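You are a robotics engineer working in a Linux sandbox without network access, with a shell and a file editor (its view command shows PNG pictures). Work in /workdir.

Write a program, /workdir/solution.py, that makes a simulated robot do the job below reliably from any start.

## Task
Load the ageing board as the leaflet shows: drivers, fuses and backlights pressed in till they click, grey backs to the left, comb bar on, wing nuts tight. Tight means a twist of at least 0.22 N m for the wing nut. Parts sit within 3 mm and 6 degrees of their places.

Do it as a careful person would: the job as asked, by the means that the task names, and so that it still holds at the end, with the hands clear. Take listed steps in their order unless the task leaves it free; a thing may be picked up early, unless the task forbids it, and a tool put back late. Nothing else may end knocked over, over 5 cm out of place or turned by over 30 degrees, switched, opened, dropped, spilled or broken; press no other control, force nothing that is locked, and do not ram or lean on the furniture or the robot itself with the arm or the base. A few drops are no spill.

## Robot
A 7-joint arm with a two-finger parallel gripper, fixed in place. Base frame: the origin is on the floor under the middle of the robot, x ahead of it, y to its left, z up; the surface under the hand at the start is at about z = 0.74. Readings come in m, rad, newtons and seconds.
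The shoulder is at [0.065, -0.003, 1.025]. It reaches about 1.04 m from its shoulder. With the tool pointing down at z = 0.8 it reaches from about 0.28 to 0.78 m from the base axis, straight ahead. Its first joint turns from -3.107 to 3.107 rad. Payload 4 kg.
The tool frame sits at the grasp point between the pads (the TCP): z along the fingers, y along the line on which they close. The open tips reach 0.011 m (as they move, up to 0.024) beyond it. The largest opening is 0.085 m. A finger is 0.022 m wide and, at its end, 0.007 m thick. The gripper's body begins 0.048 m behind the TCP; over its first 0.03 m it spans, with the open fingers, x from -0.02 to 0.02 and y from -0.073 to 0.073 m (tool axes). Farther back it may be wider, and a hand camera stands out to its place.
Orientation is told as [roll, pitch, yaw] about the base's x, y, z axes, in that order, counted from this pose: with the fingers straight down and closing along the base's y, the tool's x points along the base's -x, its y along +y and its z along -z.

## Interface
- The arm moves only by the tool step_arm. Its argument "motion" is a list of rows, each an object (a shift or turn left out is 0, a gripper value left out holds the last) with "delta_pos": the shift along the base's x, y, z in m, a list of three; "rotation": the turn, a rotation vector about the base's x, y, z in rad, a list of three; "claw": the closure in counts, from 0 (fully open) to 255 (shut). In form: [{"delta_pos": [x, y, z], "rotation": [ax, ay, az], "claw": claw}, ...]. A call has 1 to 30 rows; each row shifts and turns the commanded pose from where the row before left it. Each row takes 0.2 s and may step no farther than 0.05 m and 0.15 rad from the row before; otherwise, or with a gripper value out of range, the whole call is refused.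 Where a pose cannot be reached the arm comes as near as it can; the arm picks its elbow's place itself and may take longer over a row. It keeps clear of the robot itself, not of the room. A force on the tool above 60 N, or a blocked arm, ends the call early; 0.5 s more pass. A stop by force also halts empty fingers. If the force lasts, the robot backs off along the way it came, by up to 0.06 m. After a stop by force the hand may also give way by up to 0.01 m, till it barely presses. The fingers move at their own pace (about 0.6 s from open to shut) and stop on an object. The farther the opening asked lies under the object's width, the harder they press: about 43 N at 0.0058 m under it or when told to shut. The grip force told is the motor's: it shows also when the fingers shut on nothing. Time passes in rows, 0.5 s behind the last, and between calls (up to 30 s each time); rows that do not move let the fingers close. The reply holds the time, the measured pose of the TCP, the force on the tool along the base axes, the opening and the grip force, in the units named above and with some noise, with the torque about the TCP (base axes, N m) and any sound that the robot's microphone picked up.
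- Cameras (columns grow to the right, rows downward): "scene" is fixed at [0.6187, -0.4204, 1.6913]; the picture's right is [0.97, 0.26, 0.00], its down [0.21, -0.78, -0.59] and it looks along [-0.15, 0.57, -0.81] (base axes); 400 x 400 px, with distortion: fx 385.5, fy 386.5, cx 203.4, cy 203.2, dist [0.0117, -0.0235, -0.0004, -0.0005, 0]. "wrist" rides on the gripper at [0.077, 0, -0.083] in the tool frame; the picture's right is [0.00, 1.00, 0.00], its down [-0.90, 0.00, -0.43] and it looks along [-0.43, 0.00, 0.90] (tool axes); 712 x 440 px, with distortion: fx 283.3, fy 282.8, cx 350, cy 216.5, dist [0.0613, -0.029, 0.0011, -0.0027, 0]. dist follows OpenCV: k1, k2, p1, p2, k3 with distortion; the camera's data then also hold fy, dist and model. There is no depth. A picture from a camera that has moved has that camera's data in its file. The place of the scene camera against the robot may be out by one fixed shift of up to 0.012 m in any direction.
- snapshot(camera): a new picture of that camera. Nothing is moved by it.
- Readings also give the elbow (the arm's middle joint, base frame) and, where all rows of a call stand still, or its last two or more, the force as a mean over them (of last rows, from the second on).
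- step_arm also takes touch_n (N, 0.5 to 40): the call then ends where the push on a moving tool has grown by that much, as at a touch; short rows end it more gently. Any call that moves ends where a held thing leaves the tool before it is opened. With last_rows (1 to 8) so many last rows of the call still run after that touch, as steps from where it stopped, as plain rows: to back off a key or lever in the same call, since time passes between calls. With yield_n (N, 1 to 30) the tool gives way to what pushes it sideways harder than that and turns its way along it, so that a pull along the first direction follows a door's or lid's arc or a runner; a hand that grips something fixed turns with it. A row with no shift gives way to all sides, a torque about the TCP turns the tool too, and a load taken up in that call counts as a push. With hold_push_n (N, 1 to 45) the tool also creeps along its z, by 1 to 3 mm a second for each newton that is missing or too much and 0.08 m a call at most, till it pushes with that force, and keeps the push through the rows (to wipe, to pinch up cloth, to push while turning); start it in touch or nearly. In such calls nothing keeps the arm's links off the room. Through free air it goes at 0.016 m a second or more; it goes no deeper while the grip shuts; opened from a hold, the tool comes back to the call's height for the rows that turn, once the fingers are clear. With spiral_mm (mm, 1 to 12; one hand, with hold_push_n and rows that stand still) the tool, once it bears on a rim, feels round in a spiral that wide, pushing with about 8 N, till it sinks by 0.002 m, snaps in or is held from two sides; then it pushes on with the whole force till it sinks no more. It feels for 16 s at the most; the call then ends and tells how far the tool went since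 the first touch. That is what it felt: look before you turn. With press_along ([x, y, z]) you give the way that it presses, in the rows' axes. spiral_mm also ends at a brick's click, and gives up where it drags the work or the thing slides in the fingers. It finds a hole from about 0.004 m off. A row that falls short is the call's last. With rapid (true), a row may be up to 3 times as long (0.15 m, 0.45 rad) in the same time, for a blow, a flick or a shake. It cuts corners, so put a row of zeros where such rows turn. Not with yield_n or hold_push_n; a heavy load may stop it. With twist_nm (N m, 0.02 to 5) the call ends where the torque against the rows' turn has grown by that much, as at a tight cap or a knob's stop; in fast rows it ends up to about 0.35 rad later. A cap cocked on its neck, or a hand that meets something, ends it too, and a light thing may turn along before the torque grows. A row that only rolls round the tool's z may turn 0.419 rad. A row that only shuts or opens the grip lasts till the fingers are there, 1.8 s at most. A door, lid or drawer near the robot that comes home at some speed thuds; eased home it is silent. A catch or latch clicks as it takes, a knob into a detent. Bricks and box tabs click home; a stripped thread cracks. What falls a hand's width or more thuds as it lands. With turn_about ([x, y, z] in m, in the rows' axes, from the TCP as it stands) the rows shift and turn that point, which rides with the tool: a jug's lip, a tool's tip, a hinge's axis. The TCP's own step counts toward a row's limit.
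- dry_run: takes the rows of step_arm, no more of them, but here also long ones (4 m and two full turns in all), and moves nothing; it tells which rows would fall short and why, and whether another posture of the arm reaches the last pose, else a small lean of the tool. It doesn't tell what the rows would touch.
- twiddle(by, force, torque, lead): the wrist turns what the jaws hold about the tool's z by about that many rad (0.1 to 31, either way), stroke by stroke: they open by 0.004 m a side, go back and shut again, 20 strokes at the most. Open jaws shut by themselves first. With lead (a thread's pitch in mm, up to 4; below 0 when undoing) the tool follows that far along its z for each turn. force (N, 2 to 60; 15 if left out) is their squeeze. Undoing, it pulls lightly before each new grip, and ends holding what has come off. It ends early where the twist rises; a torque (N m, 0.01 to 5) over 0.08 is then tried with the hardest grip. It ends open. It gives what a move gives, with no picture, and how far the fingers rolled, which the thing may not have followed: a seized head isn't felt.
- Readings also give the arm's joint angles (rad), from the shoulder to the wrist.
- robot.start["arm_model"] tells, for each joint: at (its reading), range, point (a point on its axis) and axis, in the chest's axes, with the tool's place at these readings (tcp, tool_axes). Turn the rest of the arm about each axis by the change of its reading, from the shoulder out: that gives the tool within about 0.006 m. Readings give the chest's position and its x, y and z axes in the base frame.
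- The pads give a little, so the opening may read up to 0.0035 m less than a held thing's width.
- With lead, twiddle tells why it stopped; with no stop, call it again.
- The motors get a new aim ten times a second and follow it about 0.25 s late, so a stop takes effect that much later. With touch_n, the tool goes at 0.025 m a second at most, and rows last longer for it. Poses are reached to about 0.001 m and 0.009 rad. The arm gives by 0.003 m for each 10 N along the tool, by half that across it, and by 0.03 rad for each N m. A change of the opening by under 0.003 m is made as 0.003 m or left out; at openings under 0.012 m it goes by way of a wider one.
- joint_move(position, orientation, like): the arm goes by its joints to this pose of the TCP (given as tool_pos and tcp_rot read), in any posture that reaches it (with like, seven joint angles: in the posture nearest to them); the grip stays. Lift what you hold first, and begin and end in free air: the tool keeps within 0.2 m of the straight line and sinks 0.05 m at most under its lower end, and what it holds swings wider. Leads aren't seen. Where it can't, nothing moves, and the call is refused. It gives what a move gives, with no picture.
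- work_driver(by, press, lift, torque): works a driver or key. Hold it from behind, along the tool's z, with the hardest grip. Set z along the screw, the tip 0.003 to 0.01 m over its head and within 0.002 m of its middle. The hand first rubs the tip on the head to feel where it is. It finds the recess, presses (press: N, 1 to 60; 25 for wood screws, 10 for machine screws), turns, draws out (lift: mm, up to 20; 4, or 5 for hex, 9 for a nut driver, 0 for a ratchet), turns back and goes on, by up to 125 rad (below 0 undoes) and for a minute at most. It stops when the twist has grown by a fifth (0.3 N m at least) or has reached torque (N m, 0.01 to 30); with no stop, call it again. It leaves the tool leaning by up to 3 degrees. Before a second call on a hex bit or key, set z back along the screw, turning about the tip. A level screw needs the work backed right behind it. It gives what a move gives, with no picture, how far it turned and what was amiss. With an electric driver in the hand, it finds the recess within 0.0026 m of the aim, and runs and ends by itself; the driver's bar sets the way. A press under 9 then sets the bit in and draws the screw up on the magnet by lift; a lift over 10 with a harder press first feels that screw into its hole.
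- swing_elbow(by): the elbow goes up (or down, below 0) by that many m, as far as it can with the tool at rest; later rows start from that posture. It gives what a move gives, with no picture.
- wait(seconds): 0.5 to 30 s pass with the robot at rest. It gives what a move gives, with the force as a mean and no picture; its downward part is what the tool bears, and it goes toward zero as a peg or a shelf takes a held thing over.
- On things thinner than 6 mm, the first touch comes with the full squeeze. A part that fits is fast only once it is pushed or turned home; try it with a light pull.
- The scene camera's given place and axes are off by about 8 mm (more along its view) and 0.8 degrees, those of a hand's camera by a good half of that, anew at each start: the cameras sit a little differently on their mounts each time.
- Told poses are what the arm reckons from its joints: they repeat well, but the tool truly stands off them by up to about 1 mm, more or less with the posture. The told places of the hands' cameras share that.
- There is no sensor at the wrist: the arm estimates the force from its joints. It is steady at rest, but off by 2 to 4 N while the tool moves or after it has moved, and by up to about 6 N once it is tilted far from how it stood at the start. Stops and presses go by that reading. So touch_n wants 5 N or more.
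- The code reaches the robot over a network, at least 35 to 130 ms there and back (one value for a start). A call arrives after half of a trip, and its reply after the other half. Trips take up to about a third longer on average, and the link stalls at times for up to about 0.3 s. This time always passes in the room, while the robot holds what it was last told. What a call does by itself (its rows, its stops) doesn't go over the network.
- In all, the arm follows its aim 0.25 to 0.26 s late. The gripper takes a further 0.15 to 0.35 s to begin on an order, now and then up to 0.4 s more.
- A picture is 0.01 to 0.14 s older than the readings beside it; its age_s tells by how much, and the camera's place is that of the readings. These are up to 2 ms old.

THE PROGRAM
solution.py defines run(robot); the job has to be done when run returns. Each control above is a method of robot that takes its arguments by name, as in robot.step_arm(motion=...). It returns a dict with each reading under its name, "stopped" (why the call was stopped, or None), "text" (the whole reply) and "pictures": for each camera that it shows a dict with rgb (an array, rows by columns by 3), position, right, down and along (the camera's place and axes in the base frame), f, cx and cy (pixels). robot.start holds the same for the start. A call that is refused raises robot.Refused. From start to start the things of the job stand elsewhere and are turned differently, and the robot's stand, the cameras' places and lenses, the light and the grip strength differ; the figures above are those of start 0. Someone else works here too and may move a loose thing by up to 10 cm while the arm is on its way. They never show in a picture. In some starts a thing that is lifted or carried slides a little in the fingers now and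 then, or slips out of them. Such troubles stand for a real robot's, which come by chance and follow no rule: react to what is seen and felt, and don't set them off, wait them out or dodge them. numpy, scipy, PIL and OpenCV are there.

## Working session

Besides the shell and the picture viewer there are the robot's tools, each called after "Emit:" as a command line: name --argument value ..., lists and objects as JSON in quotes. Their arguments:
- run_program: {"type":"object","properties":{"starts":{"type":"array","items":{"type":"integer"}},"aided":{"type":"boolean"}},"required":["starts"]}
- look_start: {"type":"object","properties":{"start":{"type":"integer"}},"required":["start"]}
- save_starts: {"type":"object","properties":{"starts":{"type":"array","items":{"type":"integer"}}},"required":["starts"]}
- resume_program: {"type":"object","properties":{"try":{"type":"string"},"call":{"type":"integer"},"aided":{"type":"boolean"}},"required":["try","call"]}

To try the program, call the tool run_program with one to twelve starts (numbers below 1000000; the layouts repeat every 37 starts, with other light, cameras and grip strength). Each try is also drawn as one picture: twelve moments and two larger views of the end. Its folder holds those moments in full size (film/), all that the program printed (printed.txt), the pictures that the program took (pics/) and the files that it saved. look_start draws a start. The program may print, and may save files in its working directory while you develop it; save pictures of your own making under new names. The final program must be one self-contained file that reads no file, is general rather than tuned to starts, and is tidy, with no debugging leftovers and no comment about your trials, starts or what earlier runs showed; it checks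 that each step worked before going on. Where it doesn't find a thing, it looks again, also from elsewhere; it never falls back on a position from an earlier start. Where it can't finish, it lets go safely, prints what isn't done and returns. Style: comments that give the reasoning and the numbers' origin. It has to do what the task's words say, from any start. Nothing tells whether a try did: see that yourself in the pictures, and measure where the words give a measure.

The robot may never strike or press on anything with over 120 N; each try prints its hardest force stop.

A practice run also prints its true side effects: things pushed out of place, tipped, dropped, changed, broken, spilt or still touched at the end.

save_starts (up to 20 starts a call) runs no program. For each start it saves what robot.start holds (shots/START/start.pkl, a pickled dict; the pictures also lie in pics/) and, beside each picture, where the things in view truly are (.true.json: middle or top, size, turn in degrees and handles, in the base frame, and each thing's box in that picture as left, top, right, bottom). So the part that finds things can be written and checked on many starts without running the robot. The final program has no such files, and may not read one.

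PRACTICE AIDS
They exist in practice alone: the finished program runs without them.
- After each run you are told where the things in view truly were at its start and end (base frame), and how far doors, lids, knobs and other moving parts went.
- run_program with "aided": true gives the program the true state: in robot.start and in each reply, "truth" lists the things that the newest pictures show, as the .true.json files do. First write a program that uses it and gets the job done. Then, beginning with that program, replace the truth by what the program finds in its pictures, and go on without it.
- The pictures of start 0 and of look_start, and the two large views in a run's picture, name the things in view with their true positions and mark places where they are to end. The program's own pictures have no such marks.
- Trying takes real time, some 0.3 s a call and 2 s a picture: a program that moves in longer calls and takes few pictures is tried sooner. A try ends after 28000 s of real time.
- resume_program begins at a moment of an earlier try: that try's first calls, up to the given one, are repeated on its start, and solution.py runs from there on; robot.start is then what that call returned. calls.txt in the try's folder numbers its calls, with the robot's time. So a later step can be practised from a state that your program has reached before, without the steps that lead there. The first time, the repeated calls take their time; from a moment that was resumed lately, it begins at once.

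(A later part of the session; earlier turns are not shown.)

```bash
cd /workdir && cat src/60_plan.py
```

```text
# ---------------------------------------------------------------- ways and grasps

HOVER = 0.035       # the hand takes its last picture this far over a grasp


class Mover:
    """Takes the hand, and what it holds, from pose to pose without touching anything."""

    def __init__(self, arm, bench):
        self.arm, self.bench = arm, bench

    def possible(self, pose, hand, obstacles, strain=0.6):
        """Whether the arm reaches the pose without much strain, and it and `hand` are clear there."""
        kinematics = self.arm.kinematics
        return (kinematics.strain(pose.p, pose.R) < strain
                and not (hand.at(pose) + kinematics.forearm(pose)).meets(obstacles))

    def accessible(self, pose, hand, obstacles):
        """Whether the pose is possible, and the arm is also long enough to come down to it over the tallest part."""
        return self.possible(pose, hand, obstacles) and self.possible(pose.raised(0.1), hand, obstacles, 1.5)

    def ways(self, start, goal, hand, floor, strain=2.5):
        """Sweeps from over the start to over the goal that go no higher than they must, nor lower than
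        `floor` over the table. They keep 12 mm from all that is known, and from a layer of 22 mm on the
        table, where someone may have put something. Nothing overhangs, so higher is always clear too."""
        obstacles = (self.bench.obstacles(margin=0) + self.bench.layer(22)).grown(12 * MM)
        start, goal = (p.raised(max(0, self.bench.table + floor - p.p[2])) for p in (start, goal))
        for bulge in (0, -0.08, 0.08, -0.16, 0.16):
            poses = sweep(start, goal, bulge)
            lifts = [bisect.bisect(range(40), False, key=lambda cm: not hand.at(p.raised(cm / 100)).meets(obstacles))
                     if hand.at(p).meets(obstacles) else 0 for p in poses]
            # The arm lags by over a row and cuts corners, so it rises three poses early and sinks as late.
            poses = [p.raised(cm / 100) for p, cm in zip(poses, maximum_filter1d(lifts, 7))]
            if not strain or all(self.possible(p, hand, obstacles, strain) for p in poses[::-2]):
                yield poses

    def best_way(self, start, goal, hand, load, **options):
        """The first way there is, or, with a part in the hand, the one on which a fall does least harm:
        the further it falls the further it bounces, in among the fixtures or over the table's edge."""
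        def harm(way):
            points = np.array([pose(load.p[0]) for pose in way])
            fall, among = points[:, 2] - self.bench.table, self.bench.height_under(points) > self.bench.table
            return (fall + 0.1 * among + 10 * np.maximum(0.04 + 0.6 * fall - self.bench.inland(points), 0)).sum()

        for floor in (0, 0.15, 0.3):
            ways = self.ways(start, goal, hand + load, floor, **options)
            if way := min(ways, key=harm, default=None) if len(load.p) else next(ways, None):
                return way
        return None

    def route(self, start, goal, hand, load):
        """The ways to take one after the other, or None. If there is no direct way, the hand goes by way
        of an easy pose half way round. On the way there the strain only gets less."""
        if way := self.best_way(start, goal, hand, load):
            return [way]
        out = level(level(start.p) + level(goal.p))
        easy = Pose(0.5 * out + UP * (self.bench.table + 0.12), hand_axes(out))
        ways = [self.best_way(start, easy, hand, load, strain=None), self.best_way(easy, goal, hand, load)]
        return None if None in ways else ways

    def unwind(self):
        """Goes by the joints into an easy posture, high over everything. With the hand leaning
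        50 degrees out there the wrist is nearly straight, so it can flip back without a wide swing."""
        arm, out = self.arm, level(self.arm.aim.p)
        arm.climb(self.bench.table + 0.35)
        pose = Pose(0.7 * out + UP * (self.bench.table + 0.42), hand_axes(out, 50 * DEG))
        arm.joint_move(pose, arm.joints)
        arm.joint_move(pose, arm.kinematics.angles(pose.p, pose.R))

    def go(self, goal, opening=None, load=Boxes.around()):
        arm = self.arm
        arm.raise_elbow()
        if arm.twisted:
            self.unwind()
        ways = self.route(arm.aim, goal, hand_boxes(arm.width) + hand_boxes(opening or arm.width), load)
        if ways is None:
            raise Trouble("there is no clear way for the hand")
        for way in ways:
            if way[0].p[2] > arm.aim.p[2] + MM:
                arm.move(way[0])
            for leg in np.array_split(np.arange(1, len(way)), (len(way) + 10) // 12):
                arm.move(*(way[k] for k in leg), opening=opening)
                arm.raise_elbow()
        if arm.aim.p[2] > goal.p[2] + 2 * MM:
            arm.move(goal, step=0.03)

    def rise(self):
        """Draws the fingers up from where they are, by more than the deepest holder's 25 mm."""
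        self.arm.move(backed(self.arm.aim, HOVER), step=0.013)

    def tip_poses(self, place, part=None):
        """The poses, the easiest first, with the shut finger tips on a place (a pose) of the part."""
        obstacles = self.bench.obstacles(part)
        for lean, yaws in ((0, (0, 90, 180, 270)), *((lean, range(15, 360, 30)) for lean in (0, 25, -25, 45))):
            tools = [tips_at(hand_axes(heading(bearing(place.y) + yaw * DEG), lean * DEG), place.p) for yaw in yaws]
            for tool in sorted(tools, key=lambda t: self.arm.kinematics.strain(t.p, t.R)):
                if self.accessible(tool.raised(2 * MM), hand_boxes(MM), obstacles):
                    yield tool

    def lower_tips(self, tool, scope):
        """Lowers the shut finger tips from `scope` above the pose to `scope` below it. Returns how far
        above it they met something."""
        self.go(tool.raised(scope + 0.01), MM)
        return self.arm.lower(tool.p[2] - scope, 7) - scope

    def touch(self, place, scope, part=None):
        for tool in self.tip_poses(place, part):
            return self.lower_tips(tool, scope)
        raise Trouble("there is no room for the finger tips")


# hand: the tool's pose in the part's frame. axis: the part's direction that closing turns square to
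# the pads. opening: of the fingers before and after the grip. depth: how far inside its rim the
# worse pad bears on the part. settling: how the part moves when the fingers close; `hand` holds after that.
Grasp = namedtuple("Grasp", "cost hand axis width opening depth settling", defaults=[Pose()])
SHAKY = 20                              # the cost of a grasp that fails as often as not
LEANS = np.arange(-40, 66, 5) * DEG     # with more the camera (below 0) or the wrist would touch the table
SHIFTS = [(aside, up) for aside in (0, -4, 4, -8, 8, -12, 12) for up in (0, 2.5, 5)] + [(0, 8), (-6, 8), (6, 8)]


def closing_lines(kind, pose, axis):
    """The lines to close along for a grip, each with the part's direction that ends up on it, and
    how far the part is askew then. A slight tilt is ignored. A part with thin edges that has
    rolled over onto one of them is also taken with level fingers, and friction holds it askew."""
    for own in np.unique(np.round([s * twin.R @ axis for twin in kind.twins for s in (1, -1)], 6) + 0.0, axis=0):
        y = pose.R @ own
        if abs(y[2]) < np.sin(50 * DEG):
            yield y if abs(y[2]) > 0.08 else level(y), own, 0
        if axis is EX and kind in (NUT, CARD) and 0.08 < abs(y[2]) < 0.5:
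            yield level(y), level(y) @ pose.R, y[2]


def pad_depth(kind, faces, hand, width):
    """How far inside its rim the worse pad bears on its face of the part. It is 0 if that is
    under 1.5 mm, where a pad rides over the edge, or if more of the hand touches the part."""
    seen, boxes = hand.inv(), hand_boxes(width)
    depth = min(np.minimum(11 * MM - np.abs(x), tip_reach(width) - z).max(initial=0)
                for x, _, z in (seen(face).T for face in faces))
    part = kind.boxes.at(seen)
    bad = (depth < 1.5 * MM or boxes[FINGERS].grown(-0.7 * MM * EY).meets(part)
           or boxes[BEHIND].meets(part.grown(2 * MM)))
    return 0 if bad else depth


def grasps_of(kind, pose, floor, grips, shifts):
    """The grasps of a part that lies in this pose on a top at the height `floor`: each grip at
    each lean, and shifted aside and upwards by each pair of `shifts` (mm)."""
    for rank, (axis, thickness, point, bite) in enumerate(grips):
        centre = pose(point)
        bite = min(bite, centre[2] - floor - 0.6 * MM)
        for y, square, skew in closing_lines(kind, pose, axis):
            width = np.ptp(kind.corners @ square) if skew else thickness
            across = (kind.shell - point) @ square
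            faces = [kind.shell[np.abs(across - side * width / 2) < 0.7 * MM] for side in (1, -1)]
            for lean in LEANS:
                R = hand_axes(np.cross(y, -UP), lean)
                R = turn(turn_onto(R[:, 1], y)) @ R
                # A leaning pad (22 mm wide) holds with its lower corner, which goes `bite` deep.
                sin = abs(np.sin(lean))
                x = max(0, 11 * MM - bite * sin) * min(1, 2 * sin)
                reach = (bite - (11 * MM - x) * sin) / np.cos(lean)
                tool = pose_with(R, [-np.sign(lean) * x, 0, tip_reach(width) - reach], centre)
                ways = np.array([level(np.cross(y, UP)), rising(tool)]) * MM
                for aside, up in shifts:
                    hand = pose.inv() @ tool.shifted([aside, up] @ ways)
                    depth = pad_depth(kind, faces, hand, width)
                    if depth:
                        cost = 0.8 * min(rank, 2) + 4 * skew ** 2 + (3.5 * MM / depth) ** 2 + 0.08 * (abs(aside) + up)
                        # A nut on its side rolls on its hub, and a wing dives under a pad that is not well past it.
                        cost += SHAKY * (kind is NUT and abs(pose.z[2]) < 0.35 and depth < (3.1 if skew else 4.5) * MM)
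                        yield Grasp(cost, hand, square, width, max(width + 5.5 * MM, 14 * MM), depth)


@functools.cache
def resting_grasps(kind, way):
    return list(grasps_of(kind, kind.resting(kind.lies[way], np.zeros(3)), 0, kind.grips, SHIFTS[:15]))


def laying(tool, floor):
    """The tool's poses for laying down the bar when it stands on end with its top in the fingers. It
    turns between the pads, while the hand comes upright. The arc is 15 per cent wider than high, so that
    the foot is drawn along and never jammed."""
    (yaw, lean, _), pads = stance(tool), UP * (tip_reach(24 * MM) - 5 * MM)
    height = tool(pads)[2] - floor - 9 * MM
    return [pose_with(hand_axes(heading(yaw), lean * np.cos(angle)), pads,
                      tool(pads) - height * (1.15 * np.sin(angle) * level(tool.z) + (1 - np.cos(angle)) * UP))
            for angle in np.linspace(0, np.pi / 2, 15)]


class Planner:
    """Finds how to take a part and where to put it, so that it gets to its slot in the end.

    The fingers close along a level line, and the hand leans about that line. A part that lies
    on its side is taken with a lean one way and stood up with a lean the other way. If that
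    cannot be done in one go, the part is first put on a free spot or in an empty holder.
    """

    REGRASP = 1.5       # the cost of one more grasp; a hand that leans by 70 degrees costs as much
    DETOUR = 2          # the cost of carrying the part a metre further

    def __init__(self, mover, part, home, without=()):
        self.mover, self.bench, self.part, self.kind, self.home = mover, mover.bench, part, part.kind, home
        self.obstacles = self.bench.obstacles(part, *without)

    def spots(self):
        return self.bench.free_spots(self.part, self.home.p)

    def works(self, grasp, pose):
        """Whether the hand can be in this grasp of the part at this pose, and can rise from there."""
        tool, hand = pose @ grasp.hand, hand_boxes(grasp.opening) + hand_boxes(grasp.width)
        return (self.mover.possible(tool, hand, self.obstacles)
                and not hand.at(backed(tool, 0.015)).meets(self.obstacles)
                and self.mover.possible(backed(tool, 0.035).raised(0.065), hand, self.obstacles, 1.5))

    def efforts(self, grasps, poses):
        """For each pose of the part and each grasp a quick figure that is least with the fingers down
        and the arm at ease; infinite if it is out of the question."""
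        axes, points = np.array([g.hand.R for g in grasps]), np.array([g.hand.p for g in grasps])
        corners = np.array([g.hand(hand_boxes(g.opening)[LOWEST].corners().reshape(-1, 3)) for g in grasps])
        efforts = np.full((len(poses), len(grasps)), np.inf)
        for row, pose in zip(efforts, poses):
            x, y, z = (pose.R[2] @ axes).T
            lean = np.arctan2(x, -z)
            k = np.flatnonzero((np.abs(y) < 0.77) & (np.abs(lean - LEANS.mean()) < 58 * DEG))
            k = k[(corners[k] @ pose.R[2]).min(1) + pose.p[2] > self.bench.table]
            if len(k):
                strain = self.mover.arm.kinematics.strain(pose(points[k]), pose.R @ axes[k])
                row[k] = np.where(strain < 0.6, lean[k] ** 2 + 8 * y[k] ** 2 + 2 * strain, np.inf)
        return efforts

    def fitting_cost(self, grasp):
        """A part that is held less than 5 mm deep turns between the pads when it is pressed in. A thin
        one that is held aslant has only the pads' corners on it, and needs 8 mm."""
        upright = -grasp.hand.z[2]
        if upright < np.cos(self.kind.slant):
            return np.inf
        return 6 * (self.kind.clicks and grasp.depth < (8 if grasp.width < 10 * MM and upright < 0.9 else 5) * MM)

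    def stages(self):
        """Where the part can be put in between: the pose it then rests in, the number of that way
        of lying, and the poses to let it go in, each with a cost."""
        kind = self.kind
        for spot, (way, rest) in itertools.product(self.spots, enumerate(kind.rests)):
            upright = rest[2, 2] > 0.99
            if kind is NUT and rest[2, 1] > 0.99:       # on its hub alone it would roll onto a wing
                continue
            # A nut tips over only at 44 degrees, so it falls onto its foot from 28.
            tilts = {0: 0} if kind is not NUT else {0: 0, 15: 0.2, 28: 0.6} if upright else {0: 1}
            tilts.update({-tilt: cost for tilt, cost in tilts.items()})
            for yaw in range(0, 360 // len(kind.twins) if upright else 360, 30):
                R = turn(UP * (bearing(spot) + yaw * DEG)) @ rest
                # Where the finger tips stand out under the part, it may fall the last 3 mm.
                yield kind.resting(R, spot), way, [(kind.resting(R @ turn(EX * tilt * DEG), spot + 3 * MM * UP), cost)
                                                   for tilt, cost in tilts.items()]
        for pose in self.bench.empty_holders(self.part):
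            yield pose, len(kind.lies) - 1, [(pose, 0.5)]

    def search(self, first, own, stages):
        """The cheapest way home by the stages from the first pose, which has its `own` grasps: the way's cost,
        its first grasp and the pose that this leads to. The costs are the quick figures; only the grasps
        of the way that looks best are tested in full."""
        kind, home = self.kind, len(stages) + 1
        if not own:
            return np.inf, None, None
        sets = [own] + [resting_grasps(kind, way) for way in range(len(kind.lies) * bool(stages))]
        grasps, owner = sum(sets, []), np.repeat(np.arange(len(sets)), [len(s) for s in sets])
        starts = [first] + [rest for rest, _, _ in stages]
        take = self.efforts(grasps, starts) + [g.cost for g in grasps]
        take[owner != np.array([[0]] + [[way + 1] for _, way, _ in stages])] = np.inf
        # Each end is a pose to take the part to, the number of the start that follows, and a cost.
        ends = [(self.home @ twin, home, 0) for twin in kind.twins]
        ends += [(pose @ twin, k + 1, cost + self.REGRASP) for k, (_, _, releases) in enumerate(stages)
                 for pose, cost in releases for twin in kind.twins]
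        # As a last resort a part that is propped up goes to a free spot as it is, and lies down there.
        if stages and not self.bench.laid_flat(kind, starts[0]) and not self.part.seated:
            ends += [(kind.resting(turn(UP * yaw * DEG) @ starts[0].R, spot).raised(4 * MM), home, 15)
                     for spot in self.spots if span(spot - starts[0].p) > 0.04 for yaw in range(0, 360, 60)]
        poses, following, costs = zip(*ends)
        detours = [span(pose.p - starts[0].p) + span(pose.p - self.home.p) - span(starts[0].p - self.home.p)
                   for pose in poses]
        leave = self.efforts(grasps, poses) + (costs + self.DETOUR * np.array(detours))[:, None]
        leave[:len(kind.twins)] += [self.fitting_cost(grasp) for grasp in grasps]
        works = functools.cache(lambda g, pose: self.works(grasps[g], pose))
        while True:
            value = np.append(np.full(home, np.inf), 0)
            for _ in range(4 if stages else 1):
                onward = leave + value[list(following), None]
                value[:home] = (take + onward.min(0)).min(1)
            if value[0] == np.inf:
                return np.inf, None, None
            start, steps = 0, []
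            while start != home and len(steps) < 4:
                best = (take[start] + onward.min(0)).argmin()
                end = onward[:, best].argmin()
                # Each grasp between these two poses that is found wanting is struck out.
                for g in np.argsort(take[start] + leave[end]):
                    if np.isinf(take[start, g] + leave[end, g]):
                        break
                    if not works(g, starts[start]):
                        take[start, g] = np.inf
                    elif not works(g, poses[end]):
                        leave[end, g] = np.inf
                    else:
                        break
                steps.append(np.isfinite(take[start, best] + leave[end, best]) and (grasps[best], poses[end]))
                start = following[end]
            if all(steps):
                return value[0], *steps[0]

    def grasps(self, grips, shifts, chance):
        """The grasps that work where the part lies. `chance` (0 or more) shuffles their costs by that much,
        so that one that has failed is not tried for ever."""
        pose, floor = self.part.pose, self.bench.under(self.part.middle)[2]
        return [grasp._replace(cost=grasp.cost + chance * np.random.random())
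                for grasp in grasps_of(self.kind, pose, floor, grips, shifts) if self.works(grasp, pose)]

    def plan(self, chance):
        """The next grasp and the pose to take the part to, or None. The search widens till it finds a cheap way."""
        kind, pose = self.kind, self.part.pose
        if kind is BAR and pose.z[2] < abs(pose.y[2]):
            return self.righting(chance)
        for grips, shifts, staged, cheap in ((kind.grips, SHIFTS[:2], False, 2.5), (kind.grips, SHIFTS, True, 9),
                                             (kind.grips + kind.spare_grips, SHIFTS, True, np.inf)):
            stages = list(self.stages()) if staged else []
            cost, grasp, end = self.search(pose, self.grasps(grips, shifts, chance), stages)
            if cost < cheap:
                wide = grasp._replace(opening=max(grasp.opening, grasp.width + 10 * MM))
                return wide if self.works(wide, pose) and self.works(wide, end) else grasp, end
        return self.pinching(chance) if kind is CARD and abs(pose.x[2]) > 0.55 else None

    def pinching(self, chance):
        """A plan for a backlight that leans on something with a long edge down, or None. Level fingers reach
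        down to that edge and stand it up as they close. Above 30 degrees it slides on the pads for that."""
        pose, floor = self.part.pose, self.bench.under(self.part.middle)
        upright = CARD.resting(turn(turn_onto(pose.y, level(pose.y))) @ pose.R, floor)
        grips = in_metres([(EY, 3, (-13 * np.sign(pose.x[2]), 0, z), 4.5) for z in (76, 46, 17)])
        opening, settling = np.ptp(pose(CARD.corners) @ upright.y) + 6 * MM, pose.inv() @ upright
        grasps = [grasp._replace(cost=grasp.cost + chance * np.random.random(), opening=opening, settling=settling)
                  for grasp in grasps_of(CARD, upright, floor[2], grips, [s for s in SHIFTS if not s[1]])]
        _, grasp, end = self.search(upright, [g for g in grasps if self.works(g, upright)], list(self.stages()))
        return grasp and (grasp, end)

    def righting(self, chance):
        """For a bar that has fallen and is not top side up: a grasp, and a pose on the free strip before
        the board from which it gets top side up; or None. From its side it is turned till it leans by 45
        degrees, and falls the rest, since it tips at 60. The hand cannot get under it to roll it off its
        back, so then it goes end over end."""
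        pose, bench, ends = self.part.pose, self.bench, []
        on_side = abs(pose.y[2]) > abs(pose.z[2])
        for y, x, twin, sign in itertools.product((-140, -160, -120, -180, -200), (0, -60, 60, -120, 120),
                                                  BAR.twins, (1, -1)):
            flat = bench.board @ flat_pose(mm(x, y, -BOARD_HEIGHT)) @ twin
            room = BAR.boxes.at(flat).grown(mm(40, 8, -2))
            if not room.meets(self.obstacles) and bench.inland(room.corners()).min() > 0.015:
                ends.append(BAR.resting(flat.R @ turn(EX * sign * 45 * DEG), flat.p) if on_side else
                            BAR.resting(flat.R @ turn(EY * sign * 85 * DEG), flat(mm(sign * 165, 0, 0))))
        grips = [(UP, 14, (0, 0, 7), -5)] if on_side else [(EY, 24, (x, 0, 7), 6) for x in (-135, 135)]
        tries = [(grasp.cost - 3 * down + k / len(ends), grasp, end)
                 for grasp in self.grasps(in_metres(grips), SHIFTS[:3], chance)
                 for k, end in enumerate(ends) if (down := -end.R[2] @ grasp.hand.z) > 0.2]
        for _, grasp, end in sorted(tries, key=lambda t: t[0]):
            tools = [end @ grasp.hand] if on_side else laying(end @ grasp.hand, bench.table)
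            hand, load = hand_boxes(grasp.opening), BAR.boxes.at(grasp.hand.inv()).grown(6 * MM)
            if (all(self.mover.possible(tool, hand, self.obstacles, 1.5) for tool in [tools[0].raised(0.06)] + tools)
                    and self.mover.route(backed(pose @ grasp.hand, HOVER), tools[0].raised(0.04), hand, load)):
                return grasp, end
        return None

    def blocker(self, means):
        """A tube without which means(planner) would find something, or None. Far out the hand has to
        lean, and cannot get at a part behind the tubes."""
        tubes = [p for p in self.bench.parts if p.kind is TUBE and p is not self.part and p.pose and not p.fitted]
        tubes.sort(key=lambda tube: span(tube.middle - self.part.middle))
        for some in [[tube] for tube in tubes] + [tubes] * (len(tubes) > 1):
            if means(Planner(self.mover, self.part, self.home, some)):
                return some[0]
        return None

    # Where a part cannot be gripped, it is pushed with the shut finger tips. Such a push is given as the
    # tool's pose at its start and a shift.

    def openness(self, point):
        """The share of the directions in which the fingers could close on the part at the point."""
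        width = min(2 * self.kind.radius, 0.04) + 6 * MM
        hand, near = hand_boxes(width), self.obstacles.near(point, 0.3)

        def clear(yaw, lean):
            tips = point + UP * (1.5 * MM + 11 * MM * np.sin(lean))
            tool = pose_with(hand_axes(heading(yaw), lean), UP * tip_reach(width), tips)
            return self.mover.possible(tool, hand, near)

        return np.mean([any(clear((yaw + back) * DEG, lean * DEG) for lean in (0, 25, 45) for back in (0, 180))
                        for yaw in range(0, 180, 20)])

    def escapes(self):
        """Level shifts, the best first, that take the part to where the hand has more room, or at least
        towards the open table."""
        kind, bench, middle = self.kind, self.bench, self.part.middle
        solid = (bench.known(self.part) + bench.tops()).near(middle, kind.radius + 0.15).grown(-1.5 * MM)
        points, shifts = self.part.pose(kind.shell[::12]), {}
        brink = min(bench.inland(points).min(), 0.05)       # it comes no nearer to the table's edge than this
        for way in map(heading, np.arange(0, 360, 15) * DEG):
            # It slides till more of it runs into something; a little further, that may turn it aside.
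            free = next((d for d in np.arange(0, 0.12, 3 * MM)
                         if solid.holds(points + d * way).sum() > solid.holds(points).sum() + 2), 0.12)
            for distance in {min(free + 0.01, limit) for limit in (0.02, 0.04, 0.07, 0.12)}:
                end = bench.under(middle + min(distance, free) * way)
                if free > 4 * MM and bench.inland(points + distance * way).min() > brink:
                    shifts[self.openness(end) - 2 * min((span(end - spot) for spot in self.spots), default=0)
                           - 0.3 * self.part.in_vain(way, end) + 0.05 * np.random.random()] = distance * way
        return [shifts[worth] for worth in sorted(shifts, reverse=True)]

    def pushers(self, way, point):
        """Tool axes, the most upright first, for a push along `way` from near the point. A flat side of
        the tips faces the part. The hand may lean any way, but over the part by 50 degrees at most, or
        it would jam it."""
        tilts = [heading(side * DEG) * lean * DEG for lean in range(12, 61, 12) for side in range(0, 360, 15)]
        upright = [hand_axes(heading(bearing(way) + yaw * DEG)) for yaw in (0, 90, 180, 270)]
        axes = upright + [turn(tilt) @ R for tilt in tilts for R in upright]
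        tools = [tips_at(R, point) for R in axes if R[:, 2] @ way > np.tan(50 * DEG) * R[2, 2]]
        strains = self.mover.arm.kinematics.strain(np.array([t.p for t in tools]), np.array([t.R for t in tools]))
        near = self.obstacles.near(point, 0.4)
        return [t.R for t, strain in zip(tools, strains) if strain < 0.6 and not hand_boxes(MM).at(t).meets(near)]

    def shove(self):
        """A level push that takes the part clear, or None. One through its middle turns it least."""
        kind, pose, middle, hand = self.kind, self.part.pose, self.part.middle, hand_boxes(MM)
        if self.part.seated or kind is TUBE and pose.tilt < 15 * DEG:
            return None
        body, corners = kind.boxes.at(pose).grown(2 * MM), pose(kind.corners)
        # The tips go as high as they must to pass over things. If they catch little of the part they may ride over it.
        levels = corners[:, 2].min() + mm(1, 5, 12, 26)
        catch = np.digitize(corners[:, 2].max() - levels, mm(1.5, 4))
        tries = [(k + 6 * abs(aside) - 30 * grade, shift, aside, levels[catch == grade])
                 for k, shift in enumerate(self.escapes()) for aside in (0, 1, -1) for grade in set(catch) - {0}]
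        for _, shift, aside, heights in sorted(tries, key=lambda t: t[0]):
            way = unit(shift)
            tips = middle * [1, 1, 0] + 0.4 * aside * kind.radius * np.cross(UP, way)
            behind = tips + way * (((corners - middle) @ way).min() - 8 * MM) + UP * (heights[-1] + 2 * MM)
            for R, z in itertools.product(self.pushers(way, behind)[:40], heights):
                tool = tips_at(R, tips + UP * z)
                back = bisect.bisect(range(250), False,
                                     key=lambda n: not hand.at(tool.shifted(-n * MM * way)).meets(body))
                tool = tool.shifted(-back * MM * way)
                if back and all(self.mover.accessible(tool.shifted(some).raised(2 * MM), hand, self.obstacles)
                                for some in np.linspace(0, shift, 10)):
                    return tool, shift
        return None
```

```bash
cd /workdir && cat src/30_arm.py src/40_things.py
```

```text
# ---------------------------------------------------------------- the arm

TOOL_DOWN = np.diag([-1.0, 1.0, -1.0])      # the tool's axes at roll = pitch = yaw = 0
DOWN = [0.0, 0.0, -1.0]
FULL_OPEN = 0.0853
WRIST = 0.31                                # from the TCP back to where the wrist bends (arm_model)
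CAMERA = np.array([0.077, 0.0, -0.083])     # the hand camera's place in the tool frame


def tip_reach(width):
    """How far the finger tips stand beyond the TCP. The fingers swing on 57.5 mm links, which
    gives the stated 11 mm when open and 24 mm when shut."""
    return np.sqrt(0.0575 ** 2 - (width / 2 - 0.0056) ** 2) - 0.033


@functools.lru_cache(maxsize=256)
def hand_boxes(width):
    """The hand in the tool frame, as measured by lowering it onto a stud: for each finger the pad, two
    steps of its backing and its link; then the knuckles, the gripper's body, the round wrist (two boxes
    crosswise), the hand camera and the arm's own camera housing."""
    y, tip, body = width / 2 / MM, tip_reach(width) / MM, 63 + 10 * (width / FULL_OPEN) ** 2
    fingers = [box((-x, x), (s * (y + inner), s * (y + outer)), (tip - back, tip - front)) for s in (-1, 1)
               for x, inner, outer, front, back in ((11, 0, 7.5, 0, 39), (11, 3, 11.5, 6, 13), (13.5, 3, 15.5, 13, 39),
                                                    (16, 1, 33, 39, 59))]
    return Boxes.around(*fingers, centred(0, 0, 16, min(y + 42, body), (-50, tip - 59)),
                        centred(0, 0, 20, body, (-78, -48)),
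                        centred(0, 0, 50, 36, (-360, -76)), centred(0, 0, 36, 50, (-360, -76)),
                        box((40, 105), (-28, 28), (-112, -57)), box((40, 86), (-45, 45), (-190, -135)))


# Of the hand's boxes: the fingers, all behind them, what the hand camera sees, and what may be lowest.
FINGERS, BEHIND, IN_VIEW, LOWEST = slice(8), slice(8, None), slice(10), [0, 4, 10, 12]


def hand_axes(side, lean=0.0):
    """Tool axes with the camera on the level side `side`; lean > 0 swings the fingers that way."""
    x = level(side)
    y = np.cross(-UP, x)
    return turn(y * lean) @ np.column_stack([x, y, -UP])


def tips_at(R, point):
    """The tool's pose with axes R that has the shut finger tips (22 by 15 mm) standing on the point.
    If they lean, they stand on a corner."""
    return pose_with(R, UP * tip_reach(0), point + UP * (np.abs(R[2, :2]) @ mm(11, 7.5)))


def rising(tool):
    """The steepest way up that slides along the pads' faces."""
    return unit(UP - tool.y[2] * tool.y)


def backed(tool, distance):
    return tool.shifted(distance * rising(tool))


def stance(pose):
    """The yaw and lean of hand_axes that come nearest to the pose, and the turn left over."""
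    side = level(np.cross(pose.y, -UP))
    lean = np.arctan2(pose.z @ side, -pose.z[2])
    return bearing(side), lean, hand_axes(side, lean).T @ pose.R


def sweep(a, b, bulge, step=0.03, swing=0.12):
    """Poses on the way from a to b. The wrist goes round the base on an arc, which bulges outwards by
    so much. The hand yaws the way round that keeps its camera from passing the robot's side, where
    the last joint ends."""
    ends = []
    for pose in (a, b):
        yaw, lean, rest = stance(pose)
        wrist = pose.p - WRIST * pose.z
        ends.append([span(wrist), bearing(wrist), pose.p[2], wrap(yaw - bearing(wrist)), lean,
                     *Rotation.from_matrix(rest).as_rotvec()])

    def poses(count):
        for k, (radius, out, z, yaw, lean, *rest) in enumerate(np.linspace(*ends, count + 1)):
            R, radius = hand_axes(heading(out + yaw), lean) @ turn(rest), radius + bulge * np.sin(np.pi * k / count)
            yield Pose([*(radius * heading(out) + WRIST * R[:, 2])[:2], z], R)

    trial = list(poses(10))
    pace = max(max(np.linalg.norm(q.p - p.p) / step, np.linalg.norm(turn_between(p.R, q.R)) / swing)
               for p, q in zip(trial, trial[1:]))
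    return list(poses(int(10 * pace) + 1))


class Kinematics:
    """The arm's joint angles with the elbow at its highest, where the third joint is at 0."""

    def __init__(self, start):
        chest = Pose(start["chest position"], np.array(start["chest axes"]).T)
        first, shoulder, _, elbow, _, wrist, _ = chest(start["arm_model"]["point"])
        self.shoulder = np.append(first[:2], shoulder[2])
        self.upper, self.lower = np.linalg.norm(elbow - shoulder), np.linalg.norm(wrist - elbow)

    def angles(self, p, R):
        """The seven angles for a tool pose, or for arrays of poses; NaN where the arm is too short."""
        x, y, z = np.moveaxis(p - WRIST * R[..., 2] - self.shoulder, -1, 0)
        bend = (x * x + y * y + z * z - self.upper ** 2 - self.lower ** 2) / (2 * self.upper * self.lower)
        q1, q4 = np.arctan2(y, x), np.arccos(np.where(np.abs(bend) < 1, bend, np.nan))
        q2 = np.arctan2(np.hypot(x, y), z) - np.arctan2(self.lower * np.sin(q4), self.upper + self.lower * np.cos(q4))
        # The last three joints are the Euler angles of the tool in a frame whose z is the forearm.
        forearm = Rotation.from_euler("ZY", np.nan_to_num(np.stack([q1, q2 + q4], -1))).as_matrix()
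        M = forearm.swapaxes(-1, -2) @ R
        return np.stack([q1, q2, 0 * q1, q4, -np.arctan2(M[..., 1, 2], M[..., 0, 2]),
                         np.arccos(np.clip(M[..., 2, 2], -1, 1)), np.arctan2(M[..., 2, 1], M[..., 2, 0])], -1)

    def strain(self, p, R):
        """Grows as the joints near their ends, and is infinite at them. A nearly straight elbow cannot
        follow small corrections, and a nearly straight wrist may flip over. In the last 0.15 m of the
        arm's reach no posture is easy, so there more is put up with."""
        q = self.angles(p, R)[..., 3:]
        outside = np.abs(q - [1.475, 0, 1.1, 0]) - [0.775, 1.6, 0.6, 2.4]       # of the ranges that are easy
        strain = 0.05 * (q[..., 1] ** 2 + q[..., 3] ** 2) + np.maximum(outside, 0) @ [2, 2, 3, 2]
        strain *= np.interp(np.linalg.norm(p - self.shoulder, axis=-1), (0.87, 0.93), (1, 0.35))
        return np.where((outside < [0.2, 0.5, 0.25, 0.5]).all(-1), strain, np.inf)

    def forearm(self, tool):
        """A box round the arm from the elbow to the wrist."""
        q = self.angles(tool.p, tool.R)
        frame = Pose(tool.p - WRIST * tool.z, turn(UP * q[0]) @ turn(EY * (q[1] + q[3])))
        return Boxes.around(box((-50, 50), (-50, 50), (-self.lower / MM, 0))).at(frame)


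class Arm:
    """Moves by poses instead of rows, and keeps the last readings, the sounds heard and the twists felt.

    The arm follows its commanded pose with a dead band of 1 mm and 0.009 rad. Rows are counted
    from that commanded pose, so it is tracked here as `aim`; counting from the measured pose
    would add the dead band twice.
    """

    STILL = {"delta_pos": [0.0, 0.0, 0.0]}
    GIVE, SWAY = 0.46 * MM, 0.15 * MM       # the arm yields upwards and outwards by this for each newton of a push

    def __init__(self, robot):
        self.robot, self.reply = robot, robot.start
        self.kinematics = Kinematics(robot.start)
        self.aim, self.sounds, self.twists = self.pose, "", []

    @property
    def pose(self):
        return Pose(self.reply["tool_pos"],
                    Rotation.from_euler("xyz", self.reply["tcp_rot"]).as_matrix() @ TOOL_DOWN)

    @property
    def width(self):
        return self.reply["width"]

    @property
    def force(self):
        return np.array(self.reply.get("mean force", self.reply["contact_force"]))

    @property
    def joints(self):
        return np.array(self.reply["joint angles"])

    def call(self, name, **arguments):
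        try:
            self.reply = getattr(self.robot, name)(**arguments)
        except self.robot.Refused as refusal:
            raise Trouble(f"{name} was refused: {refusal}") from None
        self.sounds += str(self.reply.get("heard", ""))
        self.twists.append(self.reply["wrist_torque"][2])
        return self.reply["stopped"]

    def rows(self, rows, **options):
        """Runs rows in as many calls as they need. Returns why it stopped early, or None."""
        for k in range(0, len(rows), 30):
            for row in rows[k:k + 30]:
                self.aim = self.aim.nudged(row.get("delta_pos", [0.0] * 3) + row.get("rotation", [0.0] * 3))
            stopped = self.call("step_arm", motion=rows[k:k + 30], **options)
            if "out of reach" in self.reply["text"]:
                self.aim = self.pose
                raise Trouble("the arm does not reach")
            if stopped:
                return stopped
        return None

    def path(self, poses, step=0.048, swing=0.148):
        """Rows from the commanded pose through the given poses in straight lines."""
        rows, last = [], self.aim
        for pose in poses:
            shift, rotation = pose.p - last.p, turn_between(last.R, pose.R)
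            n = int(max(np.linalg.norm(shift) / step, np.linalg.norm(rotation) / swing)) + 1
            rows += [{"delta_pos": (shift / n).tolist(), "rotation": (rotation / n).tolist()}] * n
            last = pose
        return rows

    def move(self, *poses, step=0.048, opening=None):
        """A move through free air."""
        rows = self.path(poses, step) + [self.STILL] * 3       # the arm takes a second to settle
        if opening is not None:
            rows[0] = dict(rows[0], claw=self.claw(opening))
        stopped = self.rows(rows)
        off = np.concatenate([self.pose.p - self.aim.p, turn_between(self.aim.R, self.pose.R)])
        if stopped:
            self.aim = self.pose
            raise Trouble(f"a move was stopped: {stopped}")
        # Beyond the dead band the commanded pose is not where it was thought to be.
        if np.linalg.norm(off[:3]) > 2.5 * MM or np.linalg.norm(off[3:]) > 0.025:
            self.aim = self.pose
        else:
            self.aim = self.aim.nudged(0.2 * off)

    def climb(self, z):
        """Goes straight up to the height z, or as far as the joints and the robot's own body let it."""
        with contextlib.suppress(Trouble):
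            self.move(self.aim.raised(max(0, z - self.aim.p[2])))

    def lower(self, z, touch, way=UP):
        """Goes down along the line `way` to the height z, or till it meets `touch` newtons. Returns by
        how much it stayed above z."""
        def level_with(height):
            return self.aim.shifted(way * (height - self.aim.p[2]) / way[2])

        if self.rows(self.path([level_with(z)], 4 * MM), touch_n=touch):
            self.aim = level_with(self.pose.p[2])
        return self.pose.p[2] - z

    def press(self, force, rows=(STILL,) * 5, **options):
        """Pushes straight down through the rows. Returns why it stopped early, or None.
        A spiral leaves the aim where the tool is."""
        stopped = self.rows(list(rows), hold_push_n=force, press_along=DOWN, **options)
        base = self.pose if options else self.aim
        self.aim = base.raised(self.pose.p[2] - self.GIVE * self.force[2] - base.p[2])
        return stopped

    @staticmethod
    def roll_rows(angle, pace):
        n = int(abs(angle) / pace) + 1
        return [{"rotation": [0.0, 0.0, angle / n]}] * n

    def roll(self, angle, pace=0.14, **options):
        """Turns about the upright by `pace` rad a row. Returns why it stopped early, or None."""
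        stopped = self.rows(self.roll_rows(angle, pace), **options)
        if stopped:
            self.aim = self.pose
        return stopped

    def push(self, force):
        """Brings the downward push to `force`. Unlike a press it does not follow a thing that gives way,
        and it makes up for the sway, which would jam a part in its socket."""
        shift = (self.force[2] - force) * (self.GIVE * UP + self.SWAY * level(self.aim.p))
        self.rows(self.path([self.aim.shifted(shift)], 4 * MM) + [self.STILL] * 3)

    def ease_off(self):
        """Takes the push away without pulling. Up to 4 N may be the reading's own error."""
        for _ in range(3):
            if self.force[2] > 4:
                self.push(2)

    def raise_elbow(self):
        """Rows let the elbow drift sideways, and in the end the wrist's joints run out of travel."""
        if abs(self.joints[2]) > 0.45 and self.joints[1] > 0.2:
            self.call("swing_elbow", by=0.3)

    @property
    def twisted(self):
        """Whether the wrist has flipped over, which turns its first and last joints by half a turn."""
        return np.abs(self.joints - self.kinematics.angles(self.aim.p, self.aim.R))[4:].max() > 2

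    def joint_move(self, pose, like):
        angles = Rotation.from_matrix(pose.R @ TOOL_DOWN).as_euler("xyz")
        self.call("joint_move", position=pose.p.tolist(), orientation=angles.tolist(), like=list(map(float, like)))
        self.aim = self.pose

    @staticmethod
    def claw(opening):
        return int(np.clip(round((FULL_OPEN - opening) * 3000), 0, 255))    # 3 counts to the mm

    def grip(self, opening):
        self.rows([{"claw": self.claw(opening)}, self.STILL])


# ---------------------------------------------------------------- the things of the job
# All sizes are in mm, measured in the hand camera's pictures by fitting these same models.
# A fixture's frame lies in the middle of its top, with x to the right and y away from the robot.

COLOURS = ("white", "green", "orange")      # the leaflet's order
ZONES = (-78, 0, 78)
CARD_SOCKETS = [x + dx for x in ZONES for dx in (-26, 0, 26)]
STUDS = (-140, 140)
BOARD_HEIGHT, PLATE_HEIGHT = 21.5, 4        # of the tops over the table
SOCKET_HEIGHT, STUD_HEIGHT = 10, 106
PITCH = 1.25 * MM                           # of the studs' M8 thread


class Fixture:
    """A thing that stays put: its model, the box it stands on, and the boxes of what stands on that."""

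    def __init__(self, marks, base, fittings):
        self.model, self.base, self.fittings = Model(marks), Boxes.around(base), Boxes.around(*fittings)


SOCKETS = ([centred(x - 17, -37, 11.3, 3.15, (0, SOCKET_HEIGHT)) for x in ZONES]
           + [centred(x + 19, -37, 10.5, 2.85, (0, SOCKET_HEIGHT)) for x in ZONES]
           + [centred(x, 23, 4.1, 13.3, (0, SOCKET_HEIGHT)) for x in CARD_SOCKETS])
STRIPES = [centred(x, -9.1, 37, 3.1, (-0.02, 0)) for x in ZONES]
PRINT = centred(0, 0, 150, 60, (-0.02, 0))
BOARD = Fixture([(s, DARK) for s in SOCKETS] + [(PRINT, GREENER)]
                + [(centred(x, -5, 37.25, 50.9, (-0.02, 0)), LINE) for x in ZONES],
                centred(0, 0, 159, 65, (-BOARD_HEIGHT, 0)),
                SOCKETS + [rod(x, 18, (0, STUD_HEIGHT), 4) for x in STUDS]
                + [centred(x, 0, 10, 40, (-BOARD_HEIGHT, -15)) for x in (-166, 166)])      # its feet

PLATE_TOP, RACK_TOP = centred(0, 0, 87.85, 107.3, (-PLATE_HEIGHT, 0)), centred(0, 0, 97.8, 111.8, (-PLATE_HEIGHT, 0))
FUSE_SEATS = [flat_pose(mm(x, -31.6, 3)) for x in (-55, 0, 55)]
TUBE_SEATS = [flat_pose(mm(x, 74.4, 0)) for x in (-40, 40)]
CARD_SEATS = [flat_pose(mm(x, y, 0), 90 * DEG) for x in (65, 0, -65) for y in (-75, 0, 75)]
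PLATE = Fixture([(PLATE_TOP, REDDER)], PLATE_TOP,
                [centred(x, y, 11.8, 3.7, (0, 10)) for x in (-55, 0, 55) for y in (18, -30.6)]
                + [rod(x, y, (0, z), 3.5) for x in (-40, 40) for y, z in ((-77.5, 5), (74.4, 20))]      # pegs
                + [rod(x, y, (0, 2), 4) for x in (-80, 80) for y in (-99, 99)])                         # screws
RACK = Fixture([(RACK_TOP, REDDER)], RACK_TOP,
               [seat(centred(0, 0, 22.7, 5.2, (0, 24.5))) for seat in CARD_SEATS]
               + [rod(x, y, (0, 2), 4) for x in (-90, 90) for y in (-104, 104)])

# The leaflet is an A3 panel that leans back by 30 degrees on a flat foot. Its frame lies on the
# table under the middle of its lower edge.
PANEL = Boxes.around(box((-211, 211), (0, 300), (-6, 0))).at(Pose(mm(0, 0, 5), turn(EX * 60 * DEG)))
LEAFLET = Model([(PANEL.corners()[0], PALER)])
LEAFLET_BOXES = PANEL + Boxes.around(box((-211, 211), (0, 200), (0, 6)))


def skin(solids, count):
    """Points spread evenly over the surfaces of convex solids, and the normals there."""
    hulls = [ConvexHull(solid) for solid in solids]
    faces = np.vstack([hull.points[hull.simplices] for hull in hulls])
    areas = np.cumsum(np.linalg.norm(np.cross(faces[:, 1] - faces[:, 0], faces[:, 2] - faces[:, 0]), axis=1))
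    k = np.searchsorted(areas, (np.arange(count) + 0.5) / count * areas[-1])
    shares = np.random.default_rng(0).dirichlet((1, 1, 1), count)
    return np.einsum("nk,nki->ni", shares, faces[k]), np.vstack([hull.equations[:, :3] for hull in hulls])[k]


def in_metres(grips):
    return [(axis, width * MM, mm(*point), bite * MM) for axis, width, point, bite in grips]


class Kind:
    """A kind of part. Its frame has the origin under its foot, z up as it is fitted, x its long way.

    body, blade: convex solids. The body has the part's colour; the blade, if any, goes into a socket.
    grips: (axis to close along, width, point to hold, how far the pads may reach past that point).
    spare_grips: more of them, good only for moving the part about.
    rests: the turns from upright (in degrees about its x, y and z in turn) in which it can lie on a flat top.
    twins: the number of turns about z that leave it the same.
    slant: how far from its z the hand may point when it is fitted, in degrees.
    play: how far it can lean in its holder, in degrees.
    shiny: whether it is of bare metal, which mirrors its surroundings.
    """

    def __init__(self, name, body, blade, grips, rests, twins, slant, play=0, shiny=False, spare_grips=()):
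        self.name, self.slant, self.play, self.shiny, solids = name, slant * DEG, play, shiny, body + blade
        self.clicks, (self.skin, self.normals), self.shell = bool(blade), skin(body, 240), skin(solids, 6000)[0]
        self.model, self.boxes = Model([(s, ANY) for s in solids]), Boxes.around(*solids)
        self.corners = np.vstack(solids)
        self.middle = (self.corners.min(0) + self.corners.max(0)) / 2
        self.radius = np.linalg.norm(self.corners - self.middle, axis=1).max()
        self.grips, self.spare_grips = in_metres(grips), in_metres(spare_grips)
        self.rests = list(Rotation.from_euler("XYZ", rests, degrees=True).as_matrix())
        self.lies = self.rests + [np.eye(3)] * ((0, 0, 0) not in rests)       # a holder keeps it upright
        # The half turns that leave the body as it is, though not the blade.
        self.flips = [Pose().turned(axis * np.pi, np.vstack(body).mean(0)) for axis in (0 * UP, EX, EY, UP)]
        self.twins = [flat_pose((0, 0, 0), a) for a in np.arange(twins) * 2 * np.pi / twins]

    def showing(self, normals, to_eye):
        """How much the points of its skin count in a view. Where metal mirrors the table, they hardly do."""
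        facing = np.maximum(normals @ to_eye, 0)
        return facing * np.where(self.shiny & (2 * facing * normals[..., 2] < to_eye[2] + 0.1), 0.15, 1)

    def resting(self, R, point):
        """The pose with axes R that has its middle over `point` and its lowest corner level with it."""
        return pose_with(R, self.middle, point - UP * ((self.corners - self.middle) @ R[2]).min())

    def lying(self, point, yaw):
        """The part at rest over the point, in each way that it can lie and at each turn from `yaw` on."""
        step = 90 if self.radius > 0.03 else 20       # a long part's direction is plain to see
        return [self.resting(turn(UP * (yaw + more * DEG)) @ R, point) for R in self.lies
                for more in range(0, 360 // len(self.twins) if abs(R[2, 2]) > 0.99 else 360, step)]


WING = [(8.1, 2.4), (12.15, 3.3), (18.8, 13.1), (17.6, 20.2), (12.3, 20.2), (6.9, 11.65)]
DRIVER = Kind("driver", [centred(0, 0, 11.8, 6.75, (8.1, 29.8))], [centred(0, 0, 8, 0.6, (0, 8.1))],
              [(EX, 24, (0, 0, 20), 9), (EY, 14, (0, 0, 20), 9), (UP, 30, (0, 0, 15), 6)],
              [(90, 0, 0), (0, 90, 0), (180, 0, 0)], twins=2, slant=60, spare_grips=[(UP, 21.7, (0, 0, 19), 3)])
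FUSE = Kind("fuse", [centred(0, 0, 9.5, 2.5, (7, 20))], [centred(0, 0, 7.3, 0.4, (0, 7))],
            [(EY, 5, (0, 0, 15.5), 5.5), (EX, 19, (0, 0, 14.5), 4)],
            [(90, 0, 0), (0, 90, 0), (180, 0, 0)], twins=2, slant=60, play=8)
# A backlight's grey back is on its +y side; its tab is 5 mm off the middle, so it has no twin.
CARD = Kind("backlight", [centred(0, 0, 19, 1.5, (8, 85))], [centred(5, 0, 10, 0.6, (0, 8))],
            [(EY, 3, (5, 0, 76), 7), (EX, 38, (0, 0, 76), 8)],
            [(90, 0, 0), (-90, 0, 0), (0, 90, 0), (0, -90, 0)], twins=1, slant=75, play=2,
            spare_grips=[(EX, 38, (0, 0, z), 7) for z in (46, 17)]
            + [(EY, 3, (x, 0, z), 5) for x in (-13, 13) for z in (76, 46, 17)])
EITHER_WAY = [Pose(), flat_pose((0, 0, 0), np.pi)]
TUBE = Kind("spacer tube", [rod(0, 0, (0, 82), 9)], [], [(EX, 18, (0, 0, 72), 8)],
            [(0, 0, 0), (90, 0, 0)], twins=12, slant=75, shiny=True,
            spare_grips=[(EX, 18, (0, 0, z), 7) for z in (41, 10)])
BAR = Kind("comb bar", [centred(0, 0, 153, 12, (0, 14))], [], [(EY, 24, (0, 0, 10.5), 3.5)],
           [(0, 0, 0), (90, 0, 0)], twins=2, slant=25)
NUT = Kind("wing nut", [rod(0, 0, (0, 10.4), 8)] + [mm(*[(s * x, y, z) for x, z in WING for y in (-2, 2)])
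                                                     for s in (-1, 1)], [],
           [(EX, 37.6, (0, 0, 13.5), 8)],
           [(0, 0, 0), (90, 0, 0), (90, 0, 17), (90, 0, -17), (121.4, 0, 0), (180, 0, 0)], twins=2, slant=3,
           shiny=True, spare_grips=[(EY, 16, (0, 0, 5), 4)])


class Part:
    """One part. Its pose is None while its place is not known, and while it is in the hand."""

    def __init__(self, kind, colour, pose=None):
        self.kind, self.colour, self.pose = kind, colour, pose
        self.likely = None          # the pose to look for it in first
        self.fitted = False
        self.given_up = 0           # how often
        self.pushes = []            # where it lay each time it was pushed, and which way that was
        self.measured = False       # in depth, by several pictures; else its holder gave the pose

    def doubt(self, likely):
        """The part has to be looked for before it is handled again."""
        self.pose, self.likely = None, likely

    def in_vain(self, way, end):
        """How much a push along `way` to `end` undoes earlier ones, or repeats those that did not move the part."""
        return sum(np.exp(-span(end - start) / 0.012) + 3 * (span(self.middle - start) < 8 * MM and way @ other > 0.8)
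                   for start, other in self.pushes)

    @property
    def colours(self):
        return {self.colour, "white"} if self.kind is CARD else {self.colour}      # grey counts as white

    @property
    def seated(self):
        """Whether it stands in a holder or a socket; nothing else keeps a part upright on its blade."""
        return self.kind.clicks and self.pose.tilt < 15 * DEG

    @property
    def middle(self):
        return self.pose(self.kind.middle)


class Slot:
    """A place on the board: the pose of the part that is home there, and the height (mm) of the
    socket or stud at which the part's foot first meets it."""

    def __init__(self, name, kind, colour, place, mouth, yaw=0.0):
        self.name, self.kind, self.colour = name, kind, colour
        self.pose, self.depth = flat_pose(mm(*place), yaw), (mouth - place[2]) * MM


def leaflet_steps(zone_colours):
    """The slots in the leaflet's order. In each zone the driver is on the left and the fuse on the
    right; a backlight turned by 90 degrees has its grey back to the left."""
    zones = [(colour, ZONES[zone_colours.index(colour)]) for colour in COLOURS]
    ends = list(zip(("left", "right"), STUDS))
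    return ([Slot(f"{c} driver", DRIVER, c, (x - 17, -38, 2), SOCKET_HEIGHT) for c, x in zones]
            + [Slot(f"fuse of the {c} zone", FUSE, "purple", (x + 19, -38, 3), SOCKET_HEIGHT) for c, x in zones]
            + [Slot(f"{c} backlight {k + 1}", CARD, c, (x + 26 * (k - 1), 18, 2), SOCKET_HEIGHT, 90 * DEG)
               for c, x in zones for k in range(3)]
            + [Slot(f"{end} spacer tube", TUBE, "white", (x, 18, 0), STUD_HEIGHT) for end, x in ends]
            + [Slot("comb bar", BAR, "blue", (0, 18, 82), STUD_HEIGHT)]
            + [Slot(f"{end} wing nut", NUT, "white", (x, 18, 96), STUD_HEIGHT) for end, x in ends])
```

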